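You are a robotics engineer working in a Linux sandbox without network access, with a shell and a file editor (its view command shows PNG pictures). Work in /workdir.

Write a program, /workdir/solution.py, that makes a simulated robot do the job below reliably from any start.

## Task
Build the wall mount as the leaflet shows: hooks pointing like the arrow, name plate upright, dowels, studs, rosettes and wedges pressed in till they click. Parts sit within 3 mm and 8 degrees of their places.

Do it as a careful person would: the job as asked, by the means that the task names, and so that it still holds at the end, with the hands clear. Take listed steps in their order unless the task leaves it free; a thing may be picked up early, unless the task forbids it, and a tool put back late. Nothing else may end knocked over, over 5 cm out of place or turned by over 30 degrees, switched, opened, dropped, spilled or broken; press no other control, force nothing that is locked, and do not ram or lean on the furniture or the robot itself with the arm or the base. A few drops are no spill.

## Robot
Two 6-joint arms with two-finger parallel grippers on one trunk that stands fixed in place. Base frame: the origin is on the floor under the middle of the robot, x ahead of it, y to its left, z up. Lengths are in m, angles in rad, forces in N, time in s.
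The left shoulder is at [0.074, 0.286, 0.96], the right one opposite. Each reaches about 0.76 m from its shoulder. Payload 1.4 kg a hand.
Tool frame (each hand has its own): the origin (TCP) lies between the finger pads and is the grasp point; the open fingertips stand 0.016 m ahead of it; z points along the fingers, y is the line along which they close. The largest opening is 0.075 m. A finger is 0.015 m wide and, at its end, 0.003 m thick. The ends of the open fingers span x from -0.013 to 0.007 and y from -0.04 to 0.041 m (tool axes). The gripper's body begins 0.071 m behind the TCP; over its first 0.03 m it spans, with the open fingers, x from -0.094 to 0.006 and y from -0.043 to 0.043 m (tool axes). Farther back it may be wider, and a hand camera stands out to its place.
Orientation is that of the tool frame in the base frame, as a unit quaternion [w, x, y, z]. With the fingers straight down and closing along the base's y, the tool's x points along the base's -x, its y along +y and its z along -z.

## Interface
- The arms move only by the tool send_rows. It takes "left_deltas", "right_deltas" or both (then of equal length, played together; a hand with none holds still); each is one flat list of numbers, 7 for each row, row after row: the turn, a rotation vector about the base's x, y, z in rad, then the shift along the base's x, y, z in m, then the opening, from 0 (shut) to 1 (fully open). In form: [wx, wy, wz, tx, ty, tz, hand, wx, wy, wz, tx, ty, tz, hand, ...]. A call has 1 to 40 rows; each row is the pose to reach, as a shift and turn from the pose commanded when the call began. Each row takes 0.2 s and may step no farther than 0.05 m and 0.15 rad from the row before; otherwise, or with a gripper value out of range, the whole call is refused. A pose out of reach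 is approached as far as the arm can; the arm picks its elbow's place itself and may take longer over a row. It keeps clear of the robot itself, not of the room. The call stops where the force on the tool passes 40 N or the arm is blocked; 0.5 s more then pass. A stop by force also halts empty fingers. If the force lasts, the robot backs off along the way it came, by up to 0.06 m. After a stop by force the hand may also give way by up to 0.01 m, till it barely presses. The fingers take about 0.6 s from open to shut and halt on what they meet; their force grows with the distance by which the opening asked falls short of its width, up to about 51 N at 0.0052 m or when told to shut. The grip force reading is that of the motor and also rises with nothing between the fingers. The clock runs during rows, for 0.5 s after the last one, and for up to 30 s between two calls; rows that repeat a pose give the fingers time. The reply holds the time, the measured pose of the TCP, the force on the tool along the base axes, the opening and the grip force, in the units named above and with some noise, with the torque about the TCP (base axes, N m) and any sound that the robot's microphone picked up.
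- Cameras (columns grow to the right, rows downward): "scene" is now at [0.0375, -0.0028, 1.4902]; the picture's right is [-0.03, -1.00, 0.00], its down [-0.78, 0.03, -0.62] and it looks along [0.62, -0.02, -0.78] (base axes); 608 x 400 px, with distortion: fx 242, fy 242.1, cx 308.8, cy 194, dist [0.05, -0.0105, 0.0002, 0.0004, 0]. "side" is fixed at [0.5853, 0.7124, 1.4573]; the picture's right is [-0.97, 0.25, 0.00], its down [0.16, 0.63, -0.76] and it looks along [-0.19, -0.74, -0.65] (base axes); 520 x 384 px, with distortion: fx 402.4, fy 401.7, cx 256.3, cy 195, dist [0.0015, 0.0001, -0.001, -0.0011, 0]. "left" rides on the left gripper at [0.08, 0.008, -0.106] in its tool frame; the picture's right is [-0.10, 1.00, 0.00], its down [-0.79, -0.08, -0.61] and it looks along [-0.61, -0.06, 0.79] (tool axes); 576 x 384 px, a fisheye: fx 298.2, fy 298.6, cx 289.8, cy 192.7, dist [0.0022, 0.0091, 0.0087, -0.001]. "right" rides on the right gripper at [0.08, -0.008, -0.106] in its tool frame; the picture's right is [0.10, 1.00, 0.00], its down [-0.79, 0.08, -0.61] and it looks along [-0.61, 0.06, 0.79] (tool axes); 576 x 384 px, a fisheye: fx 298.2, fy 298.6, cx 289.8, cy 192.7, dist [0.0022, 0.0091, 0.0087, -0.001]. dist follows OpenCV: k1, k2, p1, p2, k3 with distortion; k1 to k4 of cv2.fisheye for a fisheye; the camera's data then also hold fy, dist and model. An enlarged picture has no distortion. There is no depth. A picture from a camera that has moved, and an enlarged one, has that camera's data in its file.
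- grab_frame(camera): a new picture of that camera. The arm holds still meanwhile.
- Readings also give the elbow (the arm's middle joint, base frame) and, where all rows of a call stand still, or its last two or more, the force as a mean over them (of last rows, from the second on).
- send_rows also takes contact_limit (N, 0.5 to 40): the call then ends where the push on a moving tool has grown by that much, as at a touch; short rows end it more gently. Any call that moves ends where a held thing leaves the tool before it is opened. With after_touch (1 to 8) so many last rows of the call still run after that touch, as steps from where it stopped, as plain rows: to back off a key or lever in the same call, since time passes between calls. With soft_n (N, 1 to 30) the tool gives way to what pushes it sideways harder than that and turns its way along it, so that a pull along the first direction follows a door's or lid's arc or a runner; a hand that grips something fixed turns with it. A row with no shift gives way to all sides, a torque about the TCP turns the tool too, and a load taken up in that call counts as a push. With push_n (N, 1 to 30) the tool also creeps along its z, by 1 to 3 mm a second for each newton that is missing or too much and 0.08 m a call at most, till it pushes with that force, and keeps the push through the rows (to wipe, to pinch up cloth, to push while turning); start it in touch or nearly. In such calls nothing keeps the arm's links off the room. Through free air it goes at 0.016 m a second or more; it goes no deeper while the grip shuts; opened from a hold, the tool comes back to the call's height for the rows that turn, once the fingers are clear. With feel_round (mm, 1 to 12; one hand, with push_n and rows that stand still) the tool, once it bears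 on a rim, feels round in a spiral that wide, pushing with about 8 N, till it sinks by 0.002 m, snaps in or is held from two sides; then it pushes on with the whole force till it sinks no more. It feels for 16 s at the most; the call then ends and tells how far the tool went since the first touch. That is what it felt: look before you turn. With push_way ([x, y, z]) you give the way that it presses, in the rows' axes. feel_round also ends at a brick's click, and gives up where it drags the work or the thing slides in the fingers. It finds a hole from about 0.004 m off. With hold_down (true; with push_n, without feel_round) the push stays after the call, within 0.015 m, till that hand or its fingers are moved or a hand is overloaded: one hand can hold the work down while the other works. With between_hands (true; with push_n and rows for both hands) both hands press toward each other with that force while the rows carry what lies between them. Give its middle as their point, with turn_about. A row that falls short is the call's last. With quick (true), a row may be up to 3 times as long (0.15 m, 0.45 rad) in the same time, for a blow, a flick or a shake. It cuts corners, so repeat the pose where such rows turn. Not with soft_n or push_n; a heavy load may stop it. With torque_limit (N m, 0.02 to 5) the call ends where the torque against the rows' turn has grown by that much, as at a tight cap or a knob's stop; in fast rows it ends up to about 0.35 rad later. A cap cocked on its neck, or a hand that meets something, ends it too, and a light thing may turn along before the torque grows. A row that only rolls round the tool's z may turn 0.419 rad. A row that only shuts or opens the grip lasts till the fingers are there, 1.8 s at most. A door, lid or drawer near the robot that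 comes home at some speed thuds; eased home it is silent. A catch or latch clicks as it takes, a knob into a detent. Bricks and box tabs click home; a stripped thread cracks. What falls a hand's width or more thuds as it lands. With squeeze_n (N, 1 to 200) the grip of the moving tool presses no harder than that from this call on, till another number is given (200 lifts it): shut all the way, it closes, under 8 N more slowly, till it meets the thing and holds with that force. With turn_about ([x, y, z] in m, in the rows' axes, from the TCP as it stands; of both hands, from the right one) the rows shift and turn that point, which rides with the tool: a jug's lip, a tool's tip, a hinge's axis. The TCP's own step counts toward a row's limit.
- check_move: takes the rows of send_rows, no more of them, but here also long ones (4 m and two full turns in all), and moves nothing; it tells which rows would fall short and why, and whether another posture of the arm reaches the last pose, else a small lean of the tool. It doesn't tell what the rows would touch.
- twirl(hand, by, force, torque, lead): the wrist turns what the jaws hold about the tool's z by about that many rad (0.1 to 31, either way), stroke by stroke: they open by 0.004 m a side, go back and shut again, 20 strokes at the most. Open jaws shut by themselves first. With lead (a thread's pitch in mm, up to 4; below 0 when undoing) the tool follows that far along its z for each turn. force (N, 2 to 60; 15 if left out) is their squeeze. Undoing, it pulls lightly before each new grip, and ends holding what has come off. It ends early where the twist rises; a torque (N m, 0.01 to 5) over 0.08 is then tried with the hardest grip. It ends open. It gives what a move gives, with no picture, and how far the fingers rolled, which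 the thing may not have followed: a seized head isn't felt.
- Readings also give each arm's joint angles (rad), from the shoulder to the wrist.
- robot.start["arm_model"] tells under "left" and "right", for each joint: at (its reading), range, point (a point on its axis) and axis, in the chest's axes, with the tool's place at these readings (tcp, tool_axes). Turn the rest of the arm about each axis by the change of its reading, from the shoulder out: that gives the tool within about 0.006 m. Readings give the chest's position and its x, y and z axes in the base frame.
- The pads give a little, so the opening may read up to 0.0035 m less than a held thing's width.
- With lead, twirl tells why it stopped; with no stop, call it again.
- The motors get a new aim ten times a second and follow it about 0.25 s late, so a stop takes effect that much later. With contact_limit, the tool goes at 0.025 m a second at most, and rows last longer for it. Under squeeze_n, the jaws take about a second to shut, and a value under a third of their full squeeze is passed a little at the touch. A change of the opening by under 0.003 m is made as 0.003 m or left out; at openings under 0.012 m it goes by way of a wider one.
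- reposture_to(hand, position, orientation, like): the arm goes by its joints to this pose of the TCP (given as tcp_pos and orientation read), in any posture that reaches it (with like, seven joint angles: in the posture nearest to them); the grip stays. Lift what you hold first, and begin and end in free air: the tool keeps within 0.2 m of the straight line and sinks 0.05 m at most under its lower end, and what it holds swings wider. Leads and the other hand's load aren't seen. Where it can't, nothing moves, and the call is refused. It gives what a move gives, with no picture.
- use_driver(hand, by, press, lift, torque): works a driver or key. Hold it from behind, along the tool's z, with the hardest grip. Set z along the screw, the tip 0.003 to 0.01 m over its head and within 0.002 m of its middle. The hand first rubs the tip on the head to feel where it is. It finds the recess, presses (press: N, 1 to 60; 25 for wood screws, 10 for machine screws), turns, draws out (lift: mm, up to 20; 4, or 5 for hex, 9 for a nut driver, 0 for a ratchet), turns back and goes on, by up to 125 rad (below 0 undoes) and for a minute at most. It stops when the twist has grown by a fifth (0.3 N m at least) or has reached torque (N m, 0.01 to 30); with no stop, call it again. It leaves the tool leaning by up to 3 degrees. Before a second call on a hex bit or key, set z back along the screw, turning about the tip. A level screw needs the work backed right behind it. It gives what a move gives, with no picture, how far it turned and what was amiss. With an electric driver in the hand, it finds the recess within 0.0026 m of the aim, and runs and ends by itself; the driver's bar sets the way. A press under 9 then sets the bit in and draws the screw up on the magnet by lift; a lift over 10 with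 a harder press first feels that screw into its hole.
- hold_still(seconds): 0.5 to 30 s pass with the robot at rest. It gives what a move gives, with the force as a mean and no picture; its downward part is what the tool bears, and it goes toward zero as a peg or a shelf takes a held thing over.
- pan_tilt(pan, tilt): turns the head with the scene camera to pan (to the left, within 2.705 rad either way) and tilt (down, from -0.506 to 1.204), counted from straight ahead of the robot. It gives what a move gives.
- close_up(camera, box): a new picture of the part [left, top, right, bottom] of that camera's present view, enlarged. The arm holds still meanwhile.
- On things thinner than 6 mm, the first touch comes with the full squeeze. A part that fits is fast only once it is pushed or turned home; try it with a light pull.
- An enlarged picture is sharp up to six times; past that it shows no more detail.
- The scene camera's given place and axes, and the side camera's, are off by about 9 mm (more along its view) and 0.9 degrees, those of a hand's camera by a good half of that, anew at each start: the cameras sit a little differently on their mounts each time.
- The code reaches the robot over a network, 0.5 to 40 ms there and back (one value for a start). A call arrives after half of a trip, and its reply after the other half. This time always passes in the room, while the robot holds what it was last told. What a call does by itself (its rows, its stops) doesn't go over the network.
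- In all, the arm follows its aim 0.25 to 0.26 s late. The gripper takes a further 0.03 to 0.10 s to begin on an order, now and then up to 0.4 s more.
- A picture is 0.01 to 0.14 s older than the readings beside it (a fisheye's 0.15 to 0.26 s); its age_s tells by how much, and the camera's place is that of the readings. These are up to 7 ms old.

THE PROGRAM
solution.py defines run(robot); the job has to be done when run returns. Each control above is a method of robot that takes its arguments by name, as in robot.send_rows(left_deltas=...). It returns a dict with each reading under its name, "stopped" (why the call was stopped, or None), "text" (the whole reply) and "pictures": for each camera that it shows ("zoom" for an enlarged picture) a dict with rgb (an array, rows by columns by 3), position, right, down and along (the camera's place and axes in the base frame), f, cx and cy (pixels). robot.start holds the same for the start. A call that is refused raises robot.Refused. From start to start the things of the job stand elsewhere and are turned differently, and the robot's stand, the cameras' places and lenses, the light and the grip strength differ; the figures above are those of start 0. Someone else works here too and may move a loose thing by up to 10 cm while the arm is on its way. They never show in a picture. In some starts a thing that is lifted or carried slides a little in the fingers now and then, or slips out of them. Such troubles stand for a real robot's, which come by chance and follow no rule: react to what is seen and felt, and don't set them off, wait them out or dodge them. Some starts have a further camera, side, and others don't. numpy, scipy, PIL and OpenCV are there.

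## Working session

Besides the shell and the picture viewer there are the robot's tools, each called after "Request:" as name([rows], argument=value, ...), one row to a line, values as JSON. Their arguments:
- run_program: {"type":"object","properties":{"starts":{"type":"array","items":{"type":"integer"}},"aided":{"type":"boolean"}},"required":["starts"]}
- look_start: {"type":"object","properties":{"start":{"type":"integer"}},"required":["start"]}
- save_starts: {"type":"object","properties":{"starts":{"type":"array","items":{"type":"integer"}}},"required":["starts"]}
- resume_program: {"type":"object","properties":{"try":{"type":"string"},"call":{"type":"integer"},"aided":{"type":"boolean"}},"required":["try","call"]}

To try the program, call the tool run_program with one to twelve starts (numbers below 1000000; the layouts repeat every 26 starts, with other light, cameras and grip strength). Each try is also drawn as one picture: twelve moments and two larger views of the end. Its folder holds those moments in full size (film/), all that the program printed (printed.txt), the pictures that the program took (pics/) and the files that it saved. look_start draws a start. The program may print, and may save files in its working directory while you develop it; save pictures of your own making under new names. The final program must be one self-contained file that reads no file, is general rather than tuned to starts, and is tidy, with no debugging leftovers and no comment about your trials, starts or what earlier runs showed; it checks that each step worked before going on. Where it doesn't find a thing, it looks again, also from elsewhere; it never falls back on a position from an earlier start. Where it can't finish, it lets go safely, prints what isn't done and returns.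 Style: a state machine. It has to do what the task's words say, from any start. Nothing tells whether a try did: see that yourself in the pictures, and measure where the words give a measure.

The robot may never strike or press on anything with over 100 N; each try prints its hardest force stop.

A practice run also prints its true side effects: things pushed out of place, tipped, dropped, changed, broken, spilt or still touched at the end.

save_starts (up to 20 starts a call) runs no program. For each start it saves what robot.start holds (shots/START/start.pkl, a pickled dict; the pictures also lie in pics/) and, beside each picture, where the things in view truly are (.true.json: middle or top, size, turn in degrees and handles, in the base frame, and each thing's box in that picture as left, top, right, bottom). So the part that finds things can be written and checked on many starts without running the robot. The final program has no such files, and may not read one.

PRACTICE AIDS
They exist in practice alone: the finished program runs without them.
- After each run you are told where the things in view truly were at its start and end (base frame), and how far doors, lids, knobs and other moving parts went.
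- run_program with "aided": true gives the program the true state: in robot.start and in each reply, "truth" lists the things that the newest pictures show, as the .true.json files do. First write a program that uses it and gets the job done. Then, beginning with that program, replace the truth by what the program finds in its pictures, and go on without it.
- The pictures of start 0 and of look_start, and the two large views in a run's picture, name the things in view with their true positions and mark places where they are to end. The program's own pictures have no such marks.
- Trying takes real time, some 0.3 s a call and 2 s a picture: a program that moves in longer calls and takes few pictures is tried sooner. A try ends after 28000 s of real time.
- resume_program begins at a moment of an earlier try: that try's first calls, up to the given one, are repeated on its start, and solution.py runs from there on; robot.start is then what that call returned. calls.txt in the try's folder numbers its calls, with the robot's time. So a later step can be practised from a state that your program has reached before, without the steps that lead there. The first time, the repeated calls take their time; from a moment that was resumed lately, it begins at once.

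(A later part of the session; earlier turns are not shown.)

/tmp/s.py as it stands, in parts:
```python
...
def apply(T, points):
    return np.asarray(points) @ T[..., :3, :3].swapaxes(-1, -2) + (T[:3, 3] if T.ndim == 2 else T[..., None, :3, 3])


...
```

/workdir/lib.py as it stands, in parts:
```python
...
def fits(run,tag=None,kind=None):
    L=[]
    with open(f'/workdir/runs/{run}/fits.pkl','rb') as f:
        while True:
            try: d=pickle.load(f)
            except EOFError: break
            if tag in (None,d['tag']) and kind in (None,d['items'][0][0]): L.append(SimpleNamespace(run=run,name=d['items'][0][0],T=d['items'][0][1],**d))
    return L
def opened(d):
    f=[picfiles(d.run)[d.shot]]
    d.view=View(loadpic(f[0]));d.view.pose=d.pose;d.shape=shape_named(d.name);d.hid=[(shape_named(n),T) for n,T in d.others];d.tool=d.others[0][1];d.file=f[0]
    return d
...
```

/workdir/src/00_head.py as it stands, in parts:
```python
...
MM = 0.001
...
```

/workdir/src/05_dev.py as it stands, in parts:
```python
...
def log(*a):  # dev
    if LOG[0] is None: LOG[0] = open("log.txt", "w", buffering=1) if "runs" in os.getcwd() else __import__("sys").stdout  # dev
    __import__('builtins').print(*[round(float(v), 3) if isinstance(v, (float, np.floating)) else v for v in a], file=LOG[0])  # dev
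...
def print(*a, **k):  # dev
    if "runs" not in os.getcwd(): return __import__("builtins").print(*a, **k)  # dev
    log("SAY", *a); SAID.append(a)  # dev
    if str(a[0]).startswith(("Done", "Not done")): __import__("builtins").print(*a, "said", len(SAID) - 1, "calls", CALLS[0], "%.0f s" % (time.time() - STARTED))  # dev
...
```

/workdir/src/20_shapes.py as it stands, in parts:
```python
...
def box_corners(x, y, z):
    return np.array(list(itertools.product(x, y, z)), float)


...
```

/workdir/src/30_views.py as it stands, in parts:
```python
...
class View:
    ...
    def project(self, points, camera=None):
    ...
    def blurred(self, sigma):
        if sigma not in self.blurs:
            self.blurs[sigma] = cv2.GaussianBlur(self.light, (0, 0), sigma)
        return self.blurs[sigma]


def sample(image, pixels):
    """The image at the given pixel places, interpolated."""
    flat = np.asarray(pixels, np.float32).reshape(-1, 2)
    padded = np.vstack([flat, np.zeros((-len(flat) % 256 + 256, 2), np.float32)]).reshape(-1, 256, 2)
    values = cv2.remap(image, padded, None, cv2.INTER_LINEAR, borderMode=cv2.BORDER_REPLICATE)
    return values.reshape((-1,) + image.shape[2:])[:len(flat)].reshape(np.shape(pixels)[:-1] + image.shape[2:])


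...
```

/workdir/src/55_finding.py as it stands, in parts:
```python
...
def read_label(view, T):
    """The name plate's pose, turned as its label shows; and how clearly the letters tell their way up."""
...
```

```bash
cd /workdir && cat src/55_finding.py
```

```text
# ---------------------------------------------------------------- finding the parts

# Tones are log(red / green), log(blue / green) and log(green) under white light: their means and spreads.
TONES = {name: np.array(tone, np.float32) for name, tone in {
    "mat": ((-0.79, 0.72, -1.57), (0.12, 0.12, 0.45)), "table": ((-0.3, 0.37, -0.9), (0.08, 0.07, 0.45)),
    "board": ((0.03, -0.08, -0.05), (0.07, 0.12, 0.2)), "wood": ((0.0, -0.1, -1.2), (0.16, 0.22, 0.8)),
    "pale": ((-0.12, 0.04, -0.9), (0.17, 0.13, 0.9)), "walnut": ((0.2, 0.05, -2.5), (0.17, 0.15, 0.6)),
    "slate": ((-0.1, 0.3, -2.4), (0.16, 0.16, 0.55)), "brass": ((0.25, -0.95, -1.7), (0.22, 0.4, 1.0)),
    "red": ((1.3, -0.15, -3.0), (0.35, 0.25, 0.7))}.items()}
GROUNDS = ("table", "mat", "board", "wood")
COLOURS = ("pale", "walnut", "slate", "brass", "red")
WAYS = 8
LETTERS = "MY PROPS"
Guess = namedtuple("Guess", "score pose")


def best_first(guesses):
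    return sorted(guesses, key=lambda guess: -guess.score)


def tone_match(tones, mean, spread):
    """The log-likelihood of each tone."""
    return -0.5 * (((tones - mean) / spread) ** 2).sum(-1) - np.log(spread).sum()


class Evidence:
    """What a view straight down tells at each spot: how likely each colour of part is, which edges run there, and
    whether it has changed since an earlier view from the same place."""
    GRAIN = 1.2 * MM

    def __init__(self, view, covers, earlier=None):
        self.view = view
        self.zoom = view.eye[2] / view.focal[0] / self.GRAIN
        small = cv2.resize(view.light, None, fx=self.zoom, fy=self.zoom, interpolation=cv2.INTER_AREA)
        light = np.log(small + 0.004)
        tones = np.stack([light[..., 0] - light[..., 1], light[..., 2] - light[..., 1], light[..., 1]], -1)
        self.shown = cv2.erode((small.max(2) > 0).astype(np.uint8), np.ones((5, 5), np.uint8)) > 0
        for shape, T in covers:
            self.shown &= ~self.covered(shape, T)
        self.ground = self.grounds()
        plain = int(((self.ground == 1) & self.shown).sum() > 2000)
        tones -= np.median(tones[(self.ground == plain) & self.shown], axis=0) - TONES[GROUNDS[plain]][0]
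        usual = np.max([self.ground_match(tones, k) for k in range(len(GROUNDS))], axis=0)
        matches = {colour: tone_match(tones, *TONES[colour]) for colour in COLOURS}
        self.likely = {}
        for colour in COLOURS:
            rival = np.max([usual] + [matches[c] for c in COLOURS if c != colour], axis=0)
            self.likely[colour] = sum(share * np.tanh((matches[colour] - np.maximum(other, -4)) / 3)
                                      for share, other in ((0.65, usual), (0.35, rival)))
        self.likely["slate"] = np.maximum(self.likely["slate"], self.likely["brass"])
        self.light = np.log(small + 0.03)
        self.steps = self.edge_strengths(self.light)
        self.changed = np.zeros(self.shown.shape, np.float32) if earlier is None else self.changes(earlier)
        table, arrow = np.zeros((2, *self.shown.shape), np.uint8)
        self.paint(table, box_corners(TABLE_TOP[:2], (-TABLE_TOP[2], TABLE_TOP[2]), [TABLE]), 1)
        self.paint(arrow, np.c_[ARROW, np.full(3, BOARD)], 1)
        self.free = {kind: self.shown & (table > 0) for kind in KINDS}
        self.take_out(arrow > 0, flat=True)

    def changes(self, earlier):
        step = cv2.GaussianBlur(self.light - earlier, (0, 0), 0.8)
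        drift = median_filter(step[::8, ::8], (15, 15, 1))
        step = np.linalg.norm(step - cv2.resize(drift, step.shape[1::-1]), axis=2)
        return np.tanh(step / (3 * np.median(step) + 0.03) - 1)

    def take_out(self, spots, flat):
        """Notes that a known thing shows at these spots. If it is dark and flat, a small part may yet lie on it."""
        for kind, free in self.free.items():
            if not flat or kind in (BATTEN, PLATE):
                free &= ~spots
            elif kind.colour in ("walnut", "brass"):
                free &= ~spots | (self.changed > 0)

    def pixels(self, points):
        return (self.view.project(points) + 0.5) * self.zoom - 0.5

    def paint(self, canvas, corners, value):
        hull = cv2.convexHull((np.clip(self.pixels(corners), -4000, 4000) * 8).round().astype(np.int32))
        cv2.fillConvexPoly(canvas, hull, value, shift=3)

    def grounds(self):
        """Which of GROUNDS each spot shows where no part stands."""
        ground = np.zeros(self.shown.shape, np.uint8)
        self.paint(ground, TRAY.solids[0].corners, 1)
        for solid in TRAY.solids[1:]:
            self.paint(ground, solid.corners, 3)
        for solid in TRAY.solids[1:]:
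            self.paint(ground, solid.corners[solid.corners[:, 2] > MM], 2)
        for mouth in TRAY.mouths:
            self.paint(ground, mouth, 3)
        return ground

    def ground_match(self, tones, index):
        """How well each tone suits one of GROUNDS, whose tint is taken from the spots around."""
        mean, spread = TONES[GROUNDS[index]]
        region = (self.ground == index) & self.shown
        few = tones[::4, ::4]
        local = np.broadcast_to(mean, few.shape)
        for width in (2.5, 1.5):
            weight = (region[::4, ::4] * np.exp(-0.5 * (((few - local) / spread / width) ** 2).sum(-1)))[..., None]
            sums = cv2.GaussianBlur(np.dstack([few * weight, weight]).astype(np.float32), (0, 0), 12)
            local = (sums[..., :3] + 0.003 * mean) / (sums[..., 3:] + 0.003)
        local = cv2.resize(local, region.shape[::-1])
        shade = np.clip(tones[..., 2] - local[..., 2], -0.6, 0)
        local[..., 2] += shade
        near = cv2.dilate(region.astype(np.uint8), np.ones((3, 3), np.uint8)) > 0
        return np.where(near, tone_match(tones, local, spread * np.float32((1, 1, 0.6))) + 2 * shade, -20)

    @staticmethod
    def edge_strengths(light):
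        right, down = (cv2.Sobel(light, cv2.CV_32F, *way, scale=1 / 8) for way in ((1, 0), (0, 1)))
        xx, xy, yy = (right * right).sum(2), (right * down).sum(2), (down * down).sum(2)
        steps = []
        for angle in np.arange(WAYS) * np.pi / WAYS:
            c, s = np.float32(np.cos(angle)), np.float32(np.sin(angle))
            across = c * c * xx + 2 * c * s * xy + s * s * yy
            beside = np.zeros((3, 3), np.uint8)
            beside[1 + round(s), 1 + round(c)] = beside[1 - round(s), 1 - round(c)] = 1
            ridge = (across >= cv2.dilate(across, beside)) * across / (across + 3 * (xx + yy - across) + 0.07 ** 2)
            near = cv2.dilate(ridge, None)
            steps.append(np.max([ridge, 0.85 * near, 0.4 * cv2.dilate(near, None)], axis=0))
        return np.array(steps)

    def covered(self, shape, T):
        """The spots that a thing covers."""
        covered = np.zeros(self.shown.shape, np.uint8)
        for solid in shape.solids:
            self.paint(covered, apply(T, solid.corners), 1)
        return cv2.dilate(covered, None) > 0

    def newly_likely(self, kind):
        return np.clip(self.likely[kind.colour] + np.where(self.changed > 0, 0.9, 0.4) * self.changed, -1, 1)

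    def spots(self, kind, count):
        """Points of the mat's plane over which the kind's colour shows most."""
        width = kind.shape.size / 5 / self.GRAIN
        amount, edges = (cv2.GaussianBlur(layer * self.free[kind], (0, 0), width)
                         for layer in (np.maximum(self.newly_likely(kind), 0), self.steps.max(0)))
        amount *= np.minimum(edges / 0.3, 1)
        found = []
        for _ in range(count):
            _, most, _, (column, row) = cv2.minMaxLoc(amount)
            if most < 0.08:
                break
            cv2.circle(amount, (column, row), int(width * 2.5), 0, -1)
            offset = ((np.array([column, row]) + 0.5) / self.zoom - 0.5 - self.view.middle) * self.zoom * self.GRAIN
            found.append(np.r_[self.view.eye[:2] - offset[::-1], 0])
        return found

    def stencil(self, kind, T, others=()):
        """Points on the edges of a part, within it and around it, with the layer that tests each and its weight."""
        line = outline(self.view, kind.shape, T, others)
        every = slice(None, None, len(line.points) // 70 + 1)
        points, out, contour = line.points[every], line.out[every], line.contour[every]
        across = self.pixels(points + out * 1e-4) - self.pixels(points)
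        ways = np.round(np.arctan2(across[:, 1], across[:, 0]) / np.pi * WAYS).astype(int) % WAYS
        groups = [(points, ways, 1.0), ((points - out * 2.4 * MM)[contour], WAYS, 0.45),
                  (0.4 * points[contour][::2] + 0.6 * apply(T, kind.shape.middle), WAYS, 0.25),
                  ((points + out * 2.8 * MM)[contour], WAYS + 1, 0.5)]
        return (np.vstack([p for p, _, _ in groups]), np.concatenate([np.broadcast_to(k, len(p)) for p, k, _ in groups]),
                np.concatenate([np.full(len(p), weight / (len(p) + 3)) for p, _, weight in groups]))

    def layers(self, kind, new=False):
        """The layers that test a stencil; a new part is expected where the view has changed."""
        likely = self.likely[kind.colour]
        inside = self.newly_likely(kind) if new else likely
        return np.concatenate([self.steps - 0.3, [inside, -np.maximum(likely, 0)]]) * self.free[kind]

    def scores(self, layers, stencil, shifts):
        """How well a stencil fits, for each pair of these shifts along x and along y."""
        points, layer, weight = stencil
        _, rows, columns = layers.shape
        moves = -np.outer(self.view.eye[2] / (self.view.eye[2] - points[:, 2]), shifts) / self.GRAIN
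        column, row = (np.clip(start[:, None] + moves + 0.5, 0, size - 1).astype(np.int32)
                       for start, size in zip(self.pixels(points).T, (columns, rows)))
        index = ((layer[:, None] * rows + row) * columns)[:, :, None] + column[:, None, :]
        return np.tensordot(weight.astype(np.float32), layers.take(index), 1)

    def best_shift(self, kind, layers, T, shifts):
        """The score and the pose of the best shift of this pose."""
        scores = self.scores(layers, self.stencil(kind, T), shifts)
        i, j = np.unravel_index(scores.argmax(), scores.shape)
        return Guess(scores[i, j], shifted(T, (shifts[i], shifts[j], 0)))

    def guesses(self, kind, rests, layers, spot, level):
        """Near a spot, for each of these ways to rest: the best pose, and the best that faces elsewhere."""
        size, eye = kind.shape.size, self.view.eye
        step = max(self.GRAIN, size / 40)
        spread = np.array([cv2.dilate(layer, None, iterations=int(step / self.GRAIN / 2)) for layer in layers])
        found = []
        for rest in rests:
            height = level + apply(rest.pose, kind.shape.middle)[2]
            x, y, _ = spot + (eye - spot) * height / eye[2]
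            yaws = np.linspace(0, rest.period, int(rest.period * size / step / 7) + 1, endpoint=False)
            rough = best_first(self.best_shift(kind, spread, flat_pose(x, y, level, yaw) @ rest.pose,
                                               np.arange(-16, 17) * step) for yaw in yaws)
            elsewhere = [guess for guess in rough if apart(guess.pose, rough[0].pose)[1] > 2] if rest.period > 4 else []
            turns = np.linspace(-0.6, 0.6, 5) * rest.period / len(yaws) if rest.period else [0]
            for _, T in rough[:1] + elsewhere[:1]:
                poses = [nudged(T, np.r_[0, 0, 0, 0, 0, turn], apply(T, kind.shape.middle)) for turn in turns]
                found += best_first(self.best_shift(kind, layers, U, np.linspace(-2, 2, 13) * step) for U in poses)[:1]
        return best_first(found)


def read_label(view, T):
    """The name plate's pose, turned as its label shows; and how clearly the letters tell their way up."""
    letters = np.zeros((60, 400), np.uint8)
    cv2.putText(letters, LETTERS, (0, 50), cv2.FONT_HERSHEY_TRIPLEX, 2, 255, 4)
    x, y, wide, high = cv2.boundingRect(letters)
    letters = np.pad(cv2.resize(letters[y:y + high, x:x + wide], (148, 20), interpolation=cv2.INTER_AREA), 6)
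    letters = cv2.GaussianBlur(letters.astype(np.float32), (0, 0), 2)
    if T[2, 2] < 0:
        T = T @ pose(EZ * 9 * MM, rotation(EY * np.pi))
    spots = box_corners(np.arange(24, -25, -1) * MM / 4, np.arange(85, -86, -1) * MM / 4, [9 * MM])
    label = sample(view.blurred(0.5), view.project(apply(T, spots))).reshape(49, 171, 3)
    rim = sample(view.blurred(0.5), view.project(apply(T, box_corners((-0.009, 0.009), (-0.034, 0.034), [9 * MM]))))
    if np.median(label[..., 0]) < 2 * np.median(rim[:, 0]):
        return T @ pose(EZ * 9 * MM, rotation(EY * np.pi)), 0.0
    upright, turned = (cv2.matchTemplate(-label[::way, ::way, 1], letters, cv2.TM_CCOEFF_NORMED).max()
                       for way in (1, -1))
    return T @ flat_pose(0, 0, 0, 0 if upright > turned else np.pi), abs(upright - turned)


def likely_moves(shift, rise, tilt, turn):
    return np.diag([shift, shift, rise, tilt, tilt, turn])


def footings(kind, T, eye, relief):
    """The poses that look like T from the eye and in which the part stands on something."""
    ray = apply(T, kind.shape.middle) - eye
    lowest = apply(T, kind.shape.corners)[:, 2].min()
    poses = shifted(T, np.outer(np.arange(TABLE - MM, 40 * MM, 0.5 * MM) - lowest, ray / ray[2]))
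    miss = np.abs(relief.clearance(apply(poses, kind.shape.skin)))
    dips = (miss < 2 * MM) & (miss <= np.r_[miss[1:], 1]) & (miss < np.r_[1, miss[:-1]])
    return poses[dips][:3]


def overhang(kind, T, relief):
    """How far the part's middle lies beyond the points on which it stands."""
    points = apply(T, kind.shape.skin)
    heights = points[:, 2] - relief.at(points)
    touching = cv2.convexHull(points[heights < heights.min() + 2 * MM, :2].astype(np.float32))
    return max(0.0, -cv2.pointPolygonTest(touching, tuple(apply(T, kind.shape.middle)[:2]), True))


def looks_the_same(part, T):
    far, turn = apart(alike(part.kind, T), part.pose)
    return ((far < 5 * MM) & (turn < 20 * DEG)).any()


class Finder:
    """Finds and checks parts in a view straight down. The doubts are parts that a closer look did not bear out;
    the places are those in which a part may be found besides its seats."""

    def __init__(self, view, known, covers, doubts=(), earlier=None, places=()):
        self.view, self.doubts, self.places, self.evidence = view, doubts, places, Evidence(view, covers, earlier)
        self.covers = [(TRAY, np.eye(4)), *covers]
        self.parts = []
        for part in known:
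            self.accept(part)

    def accept(self, part):
        self.parts.append(part)
        self.evidence.take_out(self.evidence.covered(part.kind.shape, part.pose), part.kind in (BATTEN, PLATE))

    def hiding(self, kind, T):
        """The things that may hide a part at this pose."""
        middle = apply(T, kind.shape.middle)
        return self.covers + shapes_of(part for part in self.parts if np.linalg.norm(part.middle - middle) < 0.2)

    def share_shown(self, kind, T):
        points = outline(self.view, kind.shape, T, self.hiding(kind, T)).points
        shown = sample(self.evidence.shown.astype(np.uint8), self.evidence.pixels(points)).sum()
        return shown / len(kind.shape.seen_from(apply(inverse(T), self.view.eye)))

    def confirm(self, part):
        """How well the view bears a part out where it was last seen; None if that spot is hidden."""
        if self.share_shown(part.kind, part.pose) < 0.45:
            return None
        return self.rate(part.kind, part.pose, self.evidence.layers(part.kind)).merit

    def unchanged(self, part):
        """Whether the view shows the same as the earlier one where the part is."""
        return sample(self.evidence.changed, self.evidence.pixels(part.skin)).mean() < -0.2

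    def rate(self, kind, T, layers, relief=None):
        """The part fitted to the picture from this pose on, with its merit; with a relief, it is stood on that."""
        others = self.hiding(kind, T)
        moves, doubt = likely_moves(0.5 * MM, 1e-5, 1 * DEG, 2 * DEG), 0.0
        if relief is not None:
            uneven = overhang(kind, T, relief) > 2 * MM or np.ptp(relief.at(apply(T, kind.shape.skin))) > 5 * MM
            moves = likely_moves(3 * MM, 1e-5, (8 if uneven and abs(T[2, 2]) < 0.99 else 0.3) * DEG, 8 * DEG)
        T, support = fit_pose([self.view], kind.shape, T, moves, others, (3 * MM, 1.5 * MM))
        if relief is not None:
            T = min([*footings(kind, T, self.view.eye, relief)] or [T], key=lambda U: apart(U, T)[0])
            doubt = abs(relief.clearance(apply(T, kind.shape.skin))) * 30 + overhang(kind, T, relief) * 20
            doubt = min(doubt, 0.3) + (0.1 if T[2, 2] > 0.99 else 0.2)
        score = self.evidence.scores(layers, self.evidence.stencil(kind, T, others), np.zeros(1))[0, 0]
        doubt += 0.2 * sum(other.kind is kind and looks_the_same(other, T) for other in self.doubts)
        shown = min(1.0, 1.6 * self.share_shown(kind, T))
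        return Part(kind, T, (score + support.mean()) * shown - 0.3 - doubt)

    def best_near(self, kind, rests, spot, layers, relief):
        level = np.median(BARE_TRAY.at(spot + box_corners(*[np.linspace(-0.02, 0.02, 5)] * 2, [0])))
        guesses = self.evidence.guesses(kind, rests, layers, spot, level)
        rated = [self.rate(kind, U, layers, relief) for score, T in guesses if score > max(0, guesses[0].score - 0.3)
                 for U in [*footings(kind, T, self.view.eye, relief)] or [T]]
        seats = [*kind.seats, *(place.pose for place in self.places if place.kind is kind)]
        rated += [self.rate(kind, T, layers) for T in seats if np.linalg.norm(T[:3, 3] - spot) < 0.05]
        best = max(rated, key=lambda part: part.merit, default=Part(kind, np.eye(4), -1))
        if kind is PLATE and abs(best.pose[2, 2]) > 0.7:
            best.pose, clear = read_label(self.view, best.pose)
            log("label", clear)  # dev
        return best

    def find(self, kind, count, least, hints=()):
        """Takes up to so many further parts of a kind into self.parts; it looks at the hinted points in any case."""
        relief, eye = BARE_TRAY.plus(shapes_of(self.parts)).grown(-1), self.view.eye
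        hints = [eye + (hint - eye) * eye[2] / (eye[2] - hint[2]) for hint in hints]
        tried = []
        for _ in range(count):
            layers = self.evidence.layers(kind, new=True)
            for spot in hints + self.evidence.spots(kind, count + 6):
                if any(part.merit > 0.85 for _, part in tried):
                    break
                if all(np.linalg.norm(spot - other) > kind.shape.size / 5 for other, _ in tried):
                    tried.append((spot, self.best_near(kind, kind.rests, spot, layers, relief)))
            tried.sort(key=lambda entry: -entry[1].merit)
            found = [part for _, part in tried]
            if found and found[0].merit < 0.75:
                found += [self.best_near(kind, kind.leans, spot, layers, relief) for spot, _ in tried[:2]]
            best = max(found, key=lambda part: part.merit, default=None)
            log("   ", kind.name, [round(float(p.merit), 2) for p in found])  # dev
            if best is None or best.merit < least:
                return
            self.accept(best)
            hints = []
            tried = [(spot, part) for spot, part in tried if np.linalg.norm(part.middle - best.middle) > kind.shape.size]
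```

```bash
cd /workdir && cat src/62_holding.py; tail -3 v/s1.txt v/s2.txt; grep -l "^drag" runs/*/log.txt
```

```text
# ---------------------------------------------------------------- parts seen from near

# The reaches of a fit to a close-up, from round to round.
FINE = (2 * MM, 1 * MM, 0.5 * MM, 0.35 * MM)


def likely_moves_of(part):
    """How far a part that stands by itself is likely to be from where it was seen."""
    if part.place:
        return likely_moves(1 * MM, 2 * MM, 2 * DEG, 2 * DEG)
    level = any(abs(part.pose[2, :3] @ rest.pose[2, :3]) > 0.995 for rest in part.kind.rests[:2])
    spins = is_round(part.kind) and abs(part.pose[2, 2]) > 0.97
    return likely_moves(2 * MM, (0.3 if level else 1.5) * MM, (1 if level else 4) * DEG, 1e-4 if spins else 5 * DEG)


def rival_poses(part, open_places):
    """Other poses in which a part may be that doesn't show well where it was seen, each with a toll on its support."""
    def part_way_in(place):
        return [(0.03, shifted(place.pose, EZ * up)) for up in np.arange(0, place.travel + MM, 3 * MM)]

    T, place = part.pose, part.place
    if place and place.clicks:
        return part_way_in(place)
    near, far = drum(0, 0, 4 * MM, [0])[::4], drum(0, 0, 9 * MM, [0])[::2]
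    rivals = [(0.05, shifted(T, by)) for by in (*near, *far)]
    rivals += [(0.05, nudged(T, np.r_[0, 0, 0, 0, 0, turn * DEG], part.middle)) for turn in (-7, 7)]
    if place:
        return [(-0.1, place.pose)] + rivals * (part.kind is not HOOK)
    rivals += [rival for place in open_places if place.kind is part.kind and apart(place.pose, T)[0] < 0.04
               for rival in part_way_in(place)]
    return rivals + [(0.15 if part.seen_closely else 0.06, shifted(U, by))
                     for U in turned_over(part.kind, T) for by in (0, *near)]


def with_peg(view, guess, others):
    """A rosette's rim looks alike from both sides. If a guess has the dome toward the camera where the view shows
    the peg, the guess for that; else the guess itself."""
    T, moves = guess.pose, likely_moves(2 * MM, 2 * MM, 6 * DEG, 6 * DEG)
    centre, axis = apply(T, EZ * 0.016), T[:3, 2]
    sight = unit(view.eye - centre)
    for other in (-axis, axis - 2 * (axis @ sight) * sight) if axis @ sight > 0.3 else ():
        turn = unit(np.cross(axis, other + T[:3, 0] * 1e-3)) * np.arccos(np.clip(axis @ other, -1, 1))
        U, weights = fit_pose([view], ROSETTE.shape, nudged(T, np.r_[0, 0, 0, turn], centre), moves, others, (3 * MM, *FINE[:3]))
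        if weights.mean() > 0.55 and fit_pose([view], PEG, U, moves * 0.01, others, FINE[2:3])[1].mean() > 0.58:
            return Guess(weights.mean(), U)
    return guess


def fit_at_rest(part, close, others, earlier, open_places=()):
    """The edges' support and the pose of a part that stands by itself, by a close-up and by earlier views."""
    kind, moves = part.kind, likely_moves_of(part)

    def fit(views, T, freedom, reaches, toll):
        T, weights = fit_pose(views, kind.shape, T, freedom, others, reaches)
        return Guess(weights.sum() / (len(weights) + 3) - toll, T)

    def finish(T, toll):
        T = fit([*earlier, close], T, moves, FINE[1:3], toll).pose
        return fit([close], T, moves * 0.1, FINE[2:3], toll)

    best = finish(fit([close], part.pose, moves, (5 * MM, 2 * MM), 0).pose, 0)
    if best.score < 0.7 or not part.seen_closely:
        rough = [(fit([close], T, moves, (3 * MM, 1.5 * MM), toll), toll) for toll, T in rival_poses(part, open_places)]
        rough.sort(key=lambda entry: -entry[0].score)
        best = best_first([best] + [finish(guess.pose, toll) for guess, toll in rough[:4]])[0]
    if kind is ROSETTE and not part.place:
        best = with_peg(close, best, others)
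    if kind is PLATE and abs(best.pose[2, 2]) > 0.7 and not earlier:
        T, clear = read_label(close, best.pose)
        log("label", clear, apart(T, best.pose)[1])  # dev
        best = Guess(best.score, T) if clear > 0.08 else best
    return best


def pinched(held, grip):
    """Where a part that lies between open fingers at held comes to lie when they shut on it in about that grip."""
    pad = pose(EZ * 0.01)
    return nudged(inverse(grip), difference(held @ grip @ pad, pad) * (1, 0, 1, 0, 1, 0), pad[:3, 3])


def keeps_still(view, earlier, shape, T, fingers):
    """Whether the grain of a held part shows just where it did in an earlier picture of the hand's camera."""
    scale = view.scale_at(T[:3, 3]) * MM
    inside = cv2.erode(painted(view, *fingers, painted(view, shape, T), 0), None, iterations=int(scale) + 1) > 0
    pixels = np.stack(np.meshgrid(*map(np.arange, view.size)), -1)
    grains = []
    for light in (view.light, sample(earlier.light, (pixels - view.middle) / view.focal * earlier.focal + earlier.middle)):
        smooth = cv2.GaussianBlur(np.log(light.sum(2) + 0.02), (0, 0), max(scale * 0.7, 1), sigmaY=max(scale / 4, 0.8))
        bends = cv2.Sobel(smooth, cv2.CV_32F, 0, 2)
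        grains.append(bends / np.sqrt(cv2.GaussianBlur(bends * bends, (0, 0), scale * 2) + 1e-12) * inside)
    here, *aside = ((grains[0] * np.roll(grains[1], int(by * scale), 0)).sum() / (inside.sum() + 200)
                    for by in (0, *np.outer((0.6, 1, 1.5, 2, 2.5, 3), (1, -1)).ravel()))
    return here > max(max(aside) + 0.04, 0.14)


def fit_in_fingers(view, shape, T, tool, others, still, pressing, margin):
    """The edges' support and the pose of a held part that was last at T. If it seems to have slid along the pads or
    turned between them, that has to fit better by the margin and by a toll; one that keeps still has not slid."""
    x, y, z = tool[:3, :3].T
    across, none = unit(np.cross(y, apply(T, shape.middle) - view.eye)), np.zeros(3)
    moves = np.array([(*across * 1.2 * MM, *none), (*np.cross(y, across) * 0.35 * MM, *none), (*y * 0.7 * MM, *none),
                      (*none, *y * 0.8 * DEG), (*none, *x * 2 * DEG), (*none, *z * 1 * DEG)])

    def telling(line):
        """How much each point tells of a move between the pads."""
        return 1 - 0.6 * (line.out @ y) ** 2

    def fit(start, freedom, reaches):
        U, _ = fit_pose([view], shape, start, freedom, others, reaches, 0.05 * MM + shape.rounding * 0.3)
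        line = outline(view, shape, U, others)
        if len(line.points) < 8:
            return Guess(0.0, start)
        match = EdgeMatch(view, line, max(2.0, 0.8 * MM * view.scale_at(U[:3, 3])))
        weights = match.nearest(np.zeros(len(line.points)), 0.4)[1]
        return Guess(0.3 + telling(line) @ (weights - 0.3) / max(telling(line).sum(), total), U)

    def likeliest(changes, freedom, reaches):
        """The tolls and the guesses that come of the best few of these tolls, shifts and turns."""
        rough = [(toll, fit(nudged(T, np.r_[shift, y * angle * DEG], apply(tool, EZ * 0.01)), freedom, reaches))
                 for toll, shift, angle in changes]
        rough.sort(key=lambda entry: entry[0] - entry[1].score)
        return [(toll, fit(guess.pose, freedom, FINE[2:])) for toll, guess in rough[:4]]

    total = telling(outline(view, shape, T, others)).sum()
    near = fit(T, moves, FINE)
    if near.score > (0.42 if still else 0.7):
        return near
    slides = (0,) if still else (0, 2, 4, 6, 8, 11) + (-2, -4, -6) * pressing
    down = unit(y * y[2] - EZ) * MM
    found = [(0, near)] + likeliest([(margin + 0.012 * abs(slide) + (0.15 if angle else 0.03), down * slide, angle)
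                                     for slide in slides for angle in (0, 4, -4, 9, -9, 15, -15)
                                     if slide * angle == 0 or near.score < 0.4], moves, FINE[:2])
    if not pressing and max(guess.score for _, guess in found) < 0.45:
        found += likeliest([(margin + 0.15, way * 4 * MM, angle) for way in (none, x, -x, z, -z) for angle in range(-40, 41, 8)],
                           likely_moves(2 * MM, 2 * MM, 0.05, 0.05), (4 * MM, *FINE[:2]))
    log("  slid?", slides[1:2], short(difference(near.pose, T)), near.score, *[(short(difference(g.pose, T)), round(float(g.score - t), 2)) for t, g in found[1::4]])  # dev
    return max(found, key=lambda entry: entry[1].score - entry[0])[1]


def fits_mouth(kind, miss, slack):
    """Whether a part that is off by this shift and turn will go into its place."""
    x, y, _, roll, pitch, yaw = np.abs(miss) / slack
    if is_round(kind):
        return np.hypot(x, y) < 0.72 * MM and max(roll, pitch) < 1.5 * DEG
    along, across, length = {HOOK: (1.5, 0.4, 12), BATTEN: (0.9, 1.0, 79), PLATE: (0.7, 0.7, 31), WEDGE: (0.7, 1.0, 0)}[kind]
    return x < along * MM and y + length * MM * yaw < across * MM and max(roll, pitch) < 1.5 * DEG
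runs/018_start60/log.txt
runs/021_start65/log.txt
runs/021_start69/log.txttail: option used in invalid context -- 3
```

```bash
cd /workdir && for r in 018_start60 021_start65 021_start69; do echo "--- $r"; grep -n -A42 "^drag" runs/$r/log.txt | grep -v "^[0-9]*-     lag\|close_up\|grab_frame" | cut -c1-190 | head -48; done; tail -n 3 v/s1.txt; tail -n 3 v/s2.txt
```

```text
--- 018_start60
2176:drag left +20/90 [ 17.471 -33.966  52.842] [28.284 28.284  0.   ]
2177-  #865 t1275 left 26  at [ 15.1 -33.6  83.1] F [-1.7, 0.8, -0.3] gap 0.0/41
2180-look left False 322 0.795 [-1.0 -1.2 -0.2 | 0.2 0.1 -0.2]
2181-  #867 t1278 left 12 {'contact_limit': 15} at [ 17.9 -33.3  56.4] F [0.8, 0.0, -1.0] gap 0.0/41
2184-look left False 288 0.794 [0.6 2.3 -0.3 | -0.1 -0.0 0.2]
2185-miss [0.0 1.8 0.1 | -0.1 -0.0 0.1]
2186-  #869 t1282 left 11 {'contact_limit': 15} at [ 17.5 -34.3  56.6] F [0.3, -1.2, -0.3] gap 0.0/41
2189-look left False 291 0.801 [0.2 -0.0 0.4 | 0.0 0.1 -0.0]
2190-miss [-0.1 0.8 0.7 | -0.1 -0.1 0.1]
2191-  #871 t1287 left 21 {'contact_limit': 18} at [45.7 -5.3 51.2] F [1.3, -0.7, -0.7] gap 0.0/41
2193-  #872 t1288 left 6  at [45.9 -5.2 82.6] F [-1.8, 0.0, -0.7] gap 0.0/41
2195-== SURVEY wedge 1937 s, cpu 177, 469 MB
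2196-  #873 t1294 left 25  at [-387.3  330.9  288.8] F [-0.1, 0.6, 0.8] gap 0.0/42
2203-tray at [0.5 0.4 -0.0 | -0.0 0.0 0.0] 0.731
2204-== PLAN None 1945 s, cpu 179, 469 MB
2205-== EXAMINE wedge 1945 s, cpu 180, 469 MB
2206-examine left +30/-45 [  4.565 -16.033 100.505]
2207-  #879 t1303 left 26  at [  6.2 -16.6 103.1] F [0.5, -0.2, 0.1] gap 74.9/0
2209-== CHECK wedge 1951 s, cpu 180, 469 MB
2211-look left False 546 0.782 [-1.0 -1.0 0.7 | -0.0 -0.2 -0.0]
2213-refit wedge [-0.7 8.1 0.5 | 3.4 3.0 -1.8] 0.506 at [19.  -7.4 28.8]
2214-== SURVEY wedge 1954 s, cpu 180, 469 MB
2215-  #882 t1310 left 26  at [-384.3  329.2  287.5] F [-0.4, -0.1, 1.4] gap 74.9/0
--
2227:drag left +21/88 [ 16.541 -24.918  52.383] [28.284 28.284  0.   ]
2228-  #888 t1322 left 25  at [ 15.  -25.   79.4] F [-1.8, 0.1, -0.4] gap 0.0/46
2231-look left False 324 0.83 [-1.2 -1.2 -0.3 | 0.2 0.1 -0.2]
2232-  #890 t1326 left 12 {'contact_limit': 15} at [ 16.  -23.6  55.5] F [-1.1, 0.8, 1.3] gap 0.0/46
2235-look left False 282 0.812 [0.9 2.1 0.1 | -0.1 -0.1 0.2]
2236-miss [-0.8 2.2 -0.2 | -0.1 0.1 -0.2]
2237-  #892 t1330 left 11 {'contact_limit': 15} at [ 17.2 -26.5  56. ] F [-0.5, 0.7, -0.9] gap 0.0/46
2240-look left False 285 0.812 [0.3 -0.0 0.3 | 0.1 0.1 -0.1]
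2241-miss [0.7 -0.7 0.7 | -0.3 0.0 -0.2]
2242-  #894 t1333 left 11 {'contact_limit': 15} at [ 15.9 -26.   55.5] F [-1.3, 1.1, 0.4] gap 0.0/46
2245-look left False 286 0.818 [-0.2 0.0 -0.3 | -0.0 0.0 0.0]
2246-miss [-0.7 -0.1 -0.1 | 0.2 -0.1 0.2]
2247-  #896 t1338 left 21 {'contact_limit': 18} at [45.5  3.6 50. ] F [1.5, -0.5, 0.1] gap 0.0/46
2249-  #897 t1340 left 6  at [44.5  2.5 80.3] F [-0.4, 0.6, 0.0] gap 0.0/46
2251-== SURVEY wedge 1997 s, cpu 189, 469 MB
2252-  #898 t1346 left 26  at [-386.7  328.8  289. ] F [0.3, 0.4, 1.0] gap 0.0/46
2259-tray at [0.5 0.4 -0.0 | -0.0 0.0 0.0] 0.732
2260-confirm wedge [ 20.568 -25.301  27.38 ] 0.433 False
2261-== PLAN None 2005 s, cpu 191, 469 MB
2262-== EXAMINE wedge 2005 s, cpu 191, 469 MB
2263-examine left +30/-45 [ 3.237 -7.97  99.832]
2264-  #904 t1354 left 26  at [  2.1  -7.8 100. ] F [0.8, -0.1, 1.7] gap 74.9/0
2266-== CHECK wedge 2011 s, cpu 192, 469 MB
2268-look left False 557 0.818 [-0.4 -0.9 0.5 | -0.1 -0.2 0.0]
--- 021_start65
402:drag right +25/-90 [ 145.167 -245.185   16.508] [ -0. -40.   0.]
403-  #161 t244 right 15  at [ 144.7 -246.    46.6] F [-0.4, 0.0, 0.9] gap 0.0/38
406-look right False 190 0.772 [-1.2 -1.3 0.4 | -0.1 0.1 -0.2]
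407-  #163 t248 right 12 {'contact_limit': 15} at [ 145.9 -243.9   20.6] F [-1.3, 0.4, -0.4] gap 0.0/38
410-look right False 125 0.78 [-0.0 -0.6 -0.4 | 0.0 0.1 -0.1]
411-miss [-0.3 -0.3 1.1 | -0.1 0.1 -0.2]
412-  #165 t252 right 21 {'contact_limit': 18} at [ 145.6 -282.8   15.4] F [0.7, 0.5, 0.0] gap 0.0/38
414-  #166 t254 right 6  at [ 145.7 -282.7   44.9] F [-0.5, 0.5, -1.0] gap 0.0/37
416-== SURVEY dowel 318 s, cpu 43, 451 MB
417-  #167 t259 right 23  at [-338.  -419.   287.8] F [0.2, 0.1, 1.1] gap 0.0/37
424-tray at [0.1 0.0 -0.0 | -0.0 0.0 0.0] 0.804
425-== PLAN None 326 s, cpu 45, 451 MB
426-== EXAMINE dowel 326 s, cpu 45, 451 MB
427-examine right +50/60 [ 112.693 -309.211   77.125]
428-  #173 t267 right 22  at [ 113.3 -309.6   78.7] F [-3.0, 1.4, -0.9] gap 74.5/0
430-== CHECK dowel 330 s, cpu 45, 451 MB
432-look right False 572 0.638 [-1.4 1.7 0.3 | 0.3 -0.3 -0.0]
434-refit dowel [-1.2 -0.1 -0.0 | 0.2 0.2 0.4] 0.746 at [ 160.7 -256.8   -5. ]
435-== SURVEY dowel 333 s, cpu 45, 451 MB
436-  #176 t272 right 21  at [-338.  -416.5  285.7] F [0.7, -1.2, -0.4] gap 74.5/0
443-tray at [0.1 0.0 -0.0 | -0.0 0.0 0.0] 0.805
444-== PLAN None 340 s, cpu 47, 451 MB
--
447:drag right -25/107 [ 144.182 -246.088   16.668] [ 15.307 -36.955   0.   ]
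448-  #182 t283 right 26  at [ 144.1 -244.4   46.7] F [-0.1, 0.9, 0.5] gap 0.0/41
451-look right False 110 0.858 [-1.4 1.7 -1.9 | 0.7 0.6 0.3]
452-  #184 t286 right 12 {'contact_limit': 15} at [ 145.8 -247.8   22.2] F [0.9, -0.3, 0.8] gap 0.0/41
455-look right False 66 0.912 [-0.4 0.7 -0.1 | 0.1 0.2 -0.0]
456-miss [0.2 -0.0 0.6 | 0.3 -0.1 0.0]
457-  #186 t291 right 21 {'contact_limit': 18} at [ 160.1 -284.3   17.3] F [3.4, -0.5, -0.9] gap 0.0/41
459-  #187 t293 right 6  at [ 161.7 -284.2   47.8] F [-1.0, -0.1, -0.1] gap 0.0/41
461-== SURVEY dowel 356 s, cpu 50, 451 MB
462-  #188 t298 right 25  at [-336.7 -419.8  286.4] F [0.8, 0.5, 0.9] gap 0.0/41
469-tray at [0.1 0.0 -0.0 | -0.0 0.0 0.0] 0.804
470-confirm dowel [ 148.718 -244.816   -5.018] -0.722 False
471-    dowel [1.05]
472-found dowel 1.048 [ 144.6 -254.3   -5. ] [-0.78  0.63  0.  ] 140.755
473-== PLAN None 363 s, cpu 52, 451 MB
474-== EXAMINE dowel 363 s, cpu 52, 451 MB
475-examine right +50/-45 [  91.847 -201.519   77.214]
476-  #194 t306 right 25  at [  91.6 -200.6   78.1] F [-0.3, 0.4, 0.4] gap 75.0/0
478-== CHECK dowel 367 s, cpu 52, 451 MB
480-look right False 256 0.85 [-0.6 0.3 -0.2 | 0.1 0.0 0.2]
482-refit dowel [0.8 -0.5 -0.0 | -0.2 -0.2 0.9] 0.74 at [ 158.6 -265.5   -5. ]
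483-== PLAN dowel 369 s, cpu 53, 451 MB
484-route dowel 7.328 [(1, [-156.0, -235.0, 6.0], 0.0), (1, [-79.0, 75.0, 6.0], 1.0)]
485-plan right 7.328 width 12.0 ('+40/-38', 2.5, array([ 158.6, -265.5,   -5. ])) ('+40/90', 2.5, array([-156., -201.,    6.])) grip [11.825  0.    28.354]
486-== APPROACH dowel 376 s, cpu 59, 451 MB
--- 021_start69
1382:drag left +0/-15 [-206.477  394.552   34.472] [ 0. 40.  0.]
1383-  #548 t792 left 13  at [-206.7  395.2   62.5] F [0.5, -0.4, 0.3] gap 0.0/41
1386-look left False 613 0.756 [0.2 0.1 0.1 | 0.1 0.2 0.2]
1387-  #550 t795 left 12 {'contact_limit': 15} at [-207.   394.6   38.2] F [0.0, -1.7, -0.4] gap 0.0/41
1390-look left False 534 0.748 [0.6 -1.0 0.3 | -0.1 0.0 -0.3]
1391-miss [0.2 -0.9 1.0 | -0.0 -0.1 -0.1]
1392-  #552 t800 left 21 {'contact_limit': 18} at [-206.9  435.4   33.3] F [-0.7, -0.8, 0.4] gap 0.0/42
1394-  #553 t802 left 6  at [-206.6  435.2   62.9] F [0.0, 0.0, -0.3] gap 0.0/42
1396-== SURVEY hook 1108 s, cpu 111, 459 MB
1397-  #554 t805 left 13  at [-284.9  371.4  283.8] F [-0.2, 0.9, 0.9] gap 0.0/41
1404-tray at [0.0 -0.0 -0.0 | 0.0 0.0 0.0] 0.742
1405-confirm hook [-205.87   396.154    8.255] -0.153 False
1406-    hook [1.3]
1407-found hook 1.299 [-211.   402.8   -1.4] [-0.03  1.   -0.  ] 1.609
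1408-== PLAN None 1116 s, cpu 113, 459 MB
1409-== EXAMINE hook 1116 s, cpu 113, 459 MB
1410-examine left +0/90 [-210.988  417.751   73.591]
1411-  #560 t812 left 15  at [-211.1  417.7   75.9] F [0.3, 0.0, 1.0] gap 75.1/0
1413-== CHECK hook 1119 s, cpu 114, 459 MB
1415-look left False 251 0.869 [0.4 -0.8 0.8 | -0.0 0.3 -0.1]
1417-refit hook [-0.2 0.1 -0.4 | 0.9 -0.5 0.0] 0.621 at [-218.2  367.7   -1.7]
1418-== PLAN hook 1121 s, cpu 114, 459 MB
1419-route hook 3.622 [(0, [-145.0, -4.0, 0.0], 1.0), (1, [-38.0, -75.0, 19.0], 1.0)]
1420-plan left 3.622 width 40.0 ('-34/92', 2.5, array([-218.2,  367.7,   -1.7])) ('+55/-120', 7.0, array([-145.1,   -4. ,    0. ])) grip [ 8.    -8.232 68.037]
1421-== APPROACH hook 1123 s, cpu 115, 459 MB
1422-  #563 t816 left 12  at [-213.4  452.9   80.9] F [0.5, -0.6, 0.7] gap 45.0/0
022_start83 hook {'ok': 30} 48s
    022_start83 wedge dragok rest 1 [  64. -110.   22.] yaw -170 noroom
    022_start83 wedge dragok rest 1 [-5. 25. 32.] yaw -111 noroom
    022_start78 hook dragno rest 2 [103. 271.  10.] yaw 149 noroom noreach noreach
022_start78 hook {'dragno': 4, 'ok': 19, 'tight': 3, 'dragok': 4} 79s
    022_start78 wedge dragok rest 1 [  64. -110.   22.] yaw -170 noroom
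```

```bash
cd /workdir && cat > exp/label2.py <<'E'
from lib import *
log.__globals__['LOG'][0]=open('/dev/null','w')
for run in sorted(glob.glob('runs/02[0-2]_*')):
    run=run[5:];out=[]
    for d in fits(run,'refit','plate'):
        opened(d);view,T=d.view,d.T
        spots = box_corners(np.arange(24, -25, -1) * MM / 4, np.arange(85, -86, -1) * MM / 4, [9 * MM])
        label = sample(view.blurred(0.5), view.project(apply(T, spots))).reshape(49, 171, 3)
        rim = sample(view.blurred(0.5), view.project(apply(T, box_corners((-0.009, 0.009), (-0.034, 0.034), [9 * MM]))))
        out.append('%.1f/%.1f/%.2f'%(np.median(label[...,0])/np.median(rim[:,0]),np.percentile(label[...,0],90)/np.median(rim[:,0]),read_label(view,T)[1]))
    print(run,*out)
E
./py exp/label2.py; cat src/20_shapes.py | sed -n 1,60p; tail -n 2 v/s1.txt;  tail -n 2 v/s2.txt
```

```text
# ---------------------------------------------------------------- shapes

class Solid:
    """A convex piece, for lines of sight and for collisions."""

    def __init__(self, corners):
        hull = ConvexHull(corners)
        self.corners = np.asarray(corners)[hull.vertices]
        self.planes = np.unique(hull.equations.round(6), axis=0)
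        self.centre = (self.corners.min(0) + self.corners.max(0)) / 2
        self.radius = np.linalg.norm(self.corners - self.centre, axis=1).max()

    def skin(self, spacing):
        """Points that cover the surface."""
        seams, faces = [], []
        for a, b, c in self.corners[ConvexHull(self.corners).simplices]:
            count = int(np.linalg.norm([a - b, b - c, c - a], axis=1).max() / spacing * 2) + 1
            u, v = np.triu_indices(count + 1)
            points = a + np.outer(u / count, b - a) + np.outer(1 - v / count, c - a)
            seams.append(points[(u == 0) | (v == count) | (u == v)])
            faces.append(points)
        points = np.vstack([self.corners, *seams, *faces])
        return points[np.unique((points / spacing).round(), axis=0, return_index=True)[1]]

    def covers(self, points, inset):
        """Whether any of the points lies over or under this upright piece, that far in from its sides."""
        sides = self.planes[np.abs(self.planes[:, 2]) < 0.5]
        return (points @ sides[:, :3].T + sides[:, 3] < -inset).all(1).any()

    def hides(self, eye, points, grow):
        """Which of the points lie behind this piece, seen from the eye."""
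        rays = points - eye
        share = np.clip(rays @ (self.centre - eye) / (rays * rays).sum(1), 0, 1)
        near = np.linalg.norm(eye + share[:, None] * rays - self.centre, axis=1) < self.radius + 2 * max(grow, 0)
        hidden = np.zeros(len(points), bool)
        if near.any():
            outside = self.planes[:, :3] @ eye + self.planes[:, 3] - grow
            rate = rays[near] @ self.planes[:, :3].T
            cut = -outside / np.where(np.abs(rate) < 1e-12, 1e-12, rate)
            enter = np.where(rate < 0, cut, 0).max(1, initial=0)
            leave = np.where(rate >= 0, cut, 1).min(1, initial=1)
            hidden[near] = enter < leave
        return hidden


class Shape:
    """A rigid thing: convex pieces, the mouths of its holes, points on its edges, and rings of its turned surfaces.

    An edge sample holds its place, its direction, the normals of the two faces that meet there,
    whether it shows only as a contour, and whether the first face is known to be the brighter.
    All edges are rounded with one radius.
    """

    def __init__(self, spacing, rounding=0.0):
        self.spacing, self.rounding = spacing, rounding
        self.solids = []
        self.mouths = []
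        self.edges = np.zeros((0, 14))
        self.rings = np.zeros((0, 4))

022_start83 wedge {'ok': 27, 'dragok': 2, 'tight': 1} 127s
[(('batten', 'dragno'), 11), (('batten', 'ok'), 19), (('dowel', 'ok'), 29), (('dowel', 'tight'), 1), (('hook', 'ok'), 30), (('plate', 'dragno'), 11), (('plate', 'dragok'), 1), (('plate', 'ok'), 18), (('rosette', 'dragok'), 2), (('rosette', 'ok'), 28), (('stud', 'dragno'), 10), (('stud', 'dragok'), 3), (('stud', 'ok'), 14), (('stud', 'tight'), 3), (('wedge', 'dragok'), 2), (('wedge', 'ok'), 27), (('wedge', 'tight'), 1)]
022_start78 hook {'dragno': 4, 'ok': 19, 'tight': 3, 'dragok': 4} 79s
    022_start78 wedge dragok rest 1 [  64. -110.   22.] yaw -170 noroomTraceback (most recent call last):
  File "/workdir/exp/label2.py", line 5, in <module>
    for d in fits(run,'refit','plate'):
             ~~~~^^^^^^^^^^^^^^^^^^^^^
  File "/workdir/lib.py", line 32, in fits
    with open(f'/workdir/runs/{run}/fits.pkl','rb') as f:
         ~~~~^^^^^^^^^^^^^^^^^^^^^^^^^^^^^^^^^^^^^^
FileNotFoundError: [Errno 2] No such file or directory: '/workdir/runs/020_start53/fits.pkl'
```

```bash
cd /workdir && pkill -f strays.py; sed -i "s/run=run\[5:\];out=\[\]/run=run[5:];out=[]\n    if not os.path.exists(f'runs\/{run}\/fits.pkl'): continue/" exp/label2.py && ./py exp/label2.py; df -h /workdir | tail -n 1; du -sh runs
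```

```text
021_start63 8.3/11.1/0.20 4.2/6.2/0.12 3.5/6.8/0.09
021_start64 11.9/13.4/0.19 7.2/9.3/0.19 5.6/7.5/0.19 6.6/6.6/0.13 7.2/7.2/0.08 8.0/8.4/0.04
021_start65 6.4/8.0/0.19 6.0/12.2/0.07 5.2/9.3/0.14
021_start67 10.5/13.5/0.16 7.8/13.9/0.13 4.5/6.2/0.13
021_start68 9.3/12.9/0.17 9.0/13.2/0.15 4.0/9.3/0.06
021_start69 13.3/18.3/0.17 13.3/21.1/0.10 16.4/24.1/0.12
021_start70 14.1/24.3/0.18 8.0/21.4/0.10 13.0/21.2/0.14
022_start78 5.6/8.9/0.18 5.8/11.4/0.18 5.6/12.0/0.16
022_start79 15.0/18.4/0.18 11.0/19.8/0.12 5.6/10.1/0.12
022_start82 11.3/15.2/0.17 15.5/21.2/0.07 6.6/12.1/0.04
022_start83 5.2/8.3/0.16 5.9/11.0/0.15 2.5/4.8/0.16 11.1/13.3/0.17 4.8/6.4/0.12 6.7/9.7/0.12
022_start87 9.9/11.7/0.16 4.7/5.4/0.14 6.4/9.7/0.07
022_start88 11.5/13.2/0.17 6.7/9.7/0.14 7.0/12.5/0.16
022_start92 35.0/41.5/0.05 23.4/26.6/0.18 12.7/25.2/0.13 7.9/8.7/0.12
/dev/vda        252G   11G   71G  13% /
8.5G	runs
```

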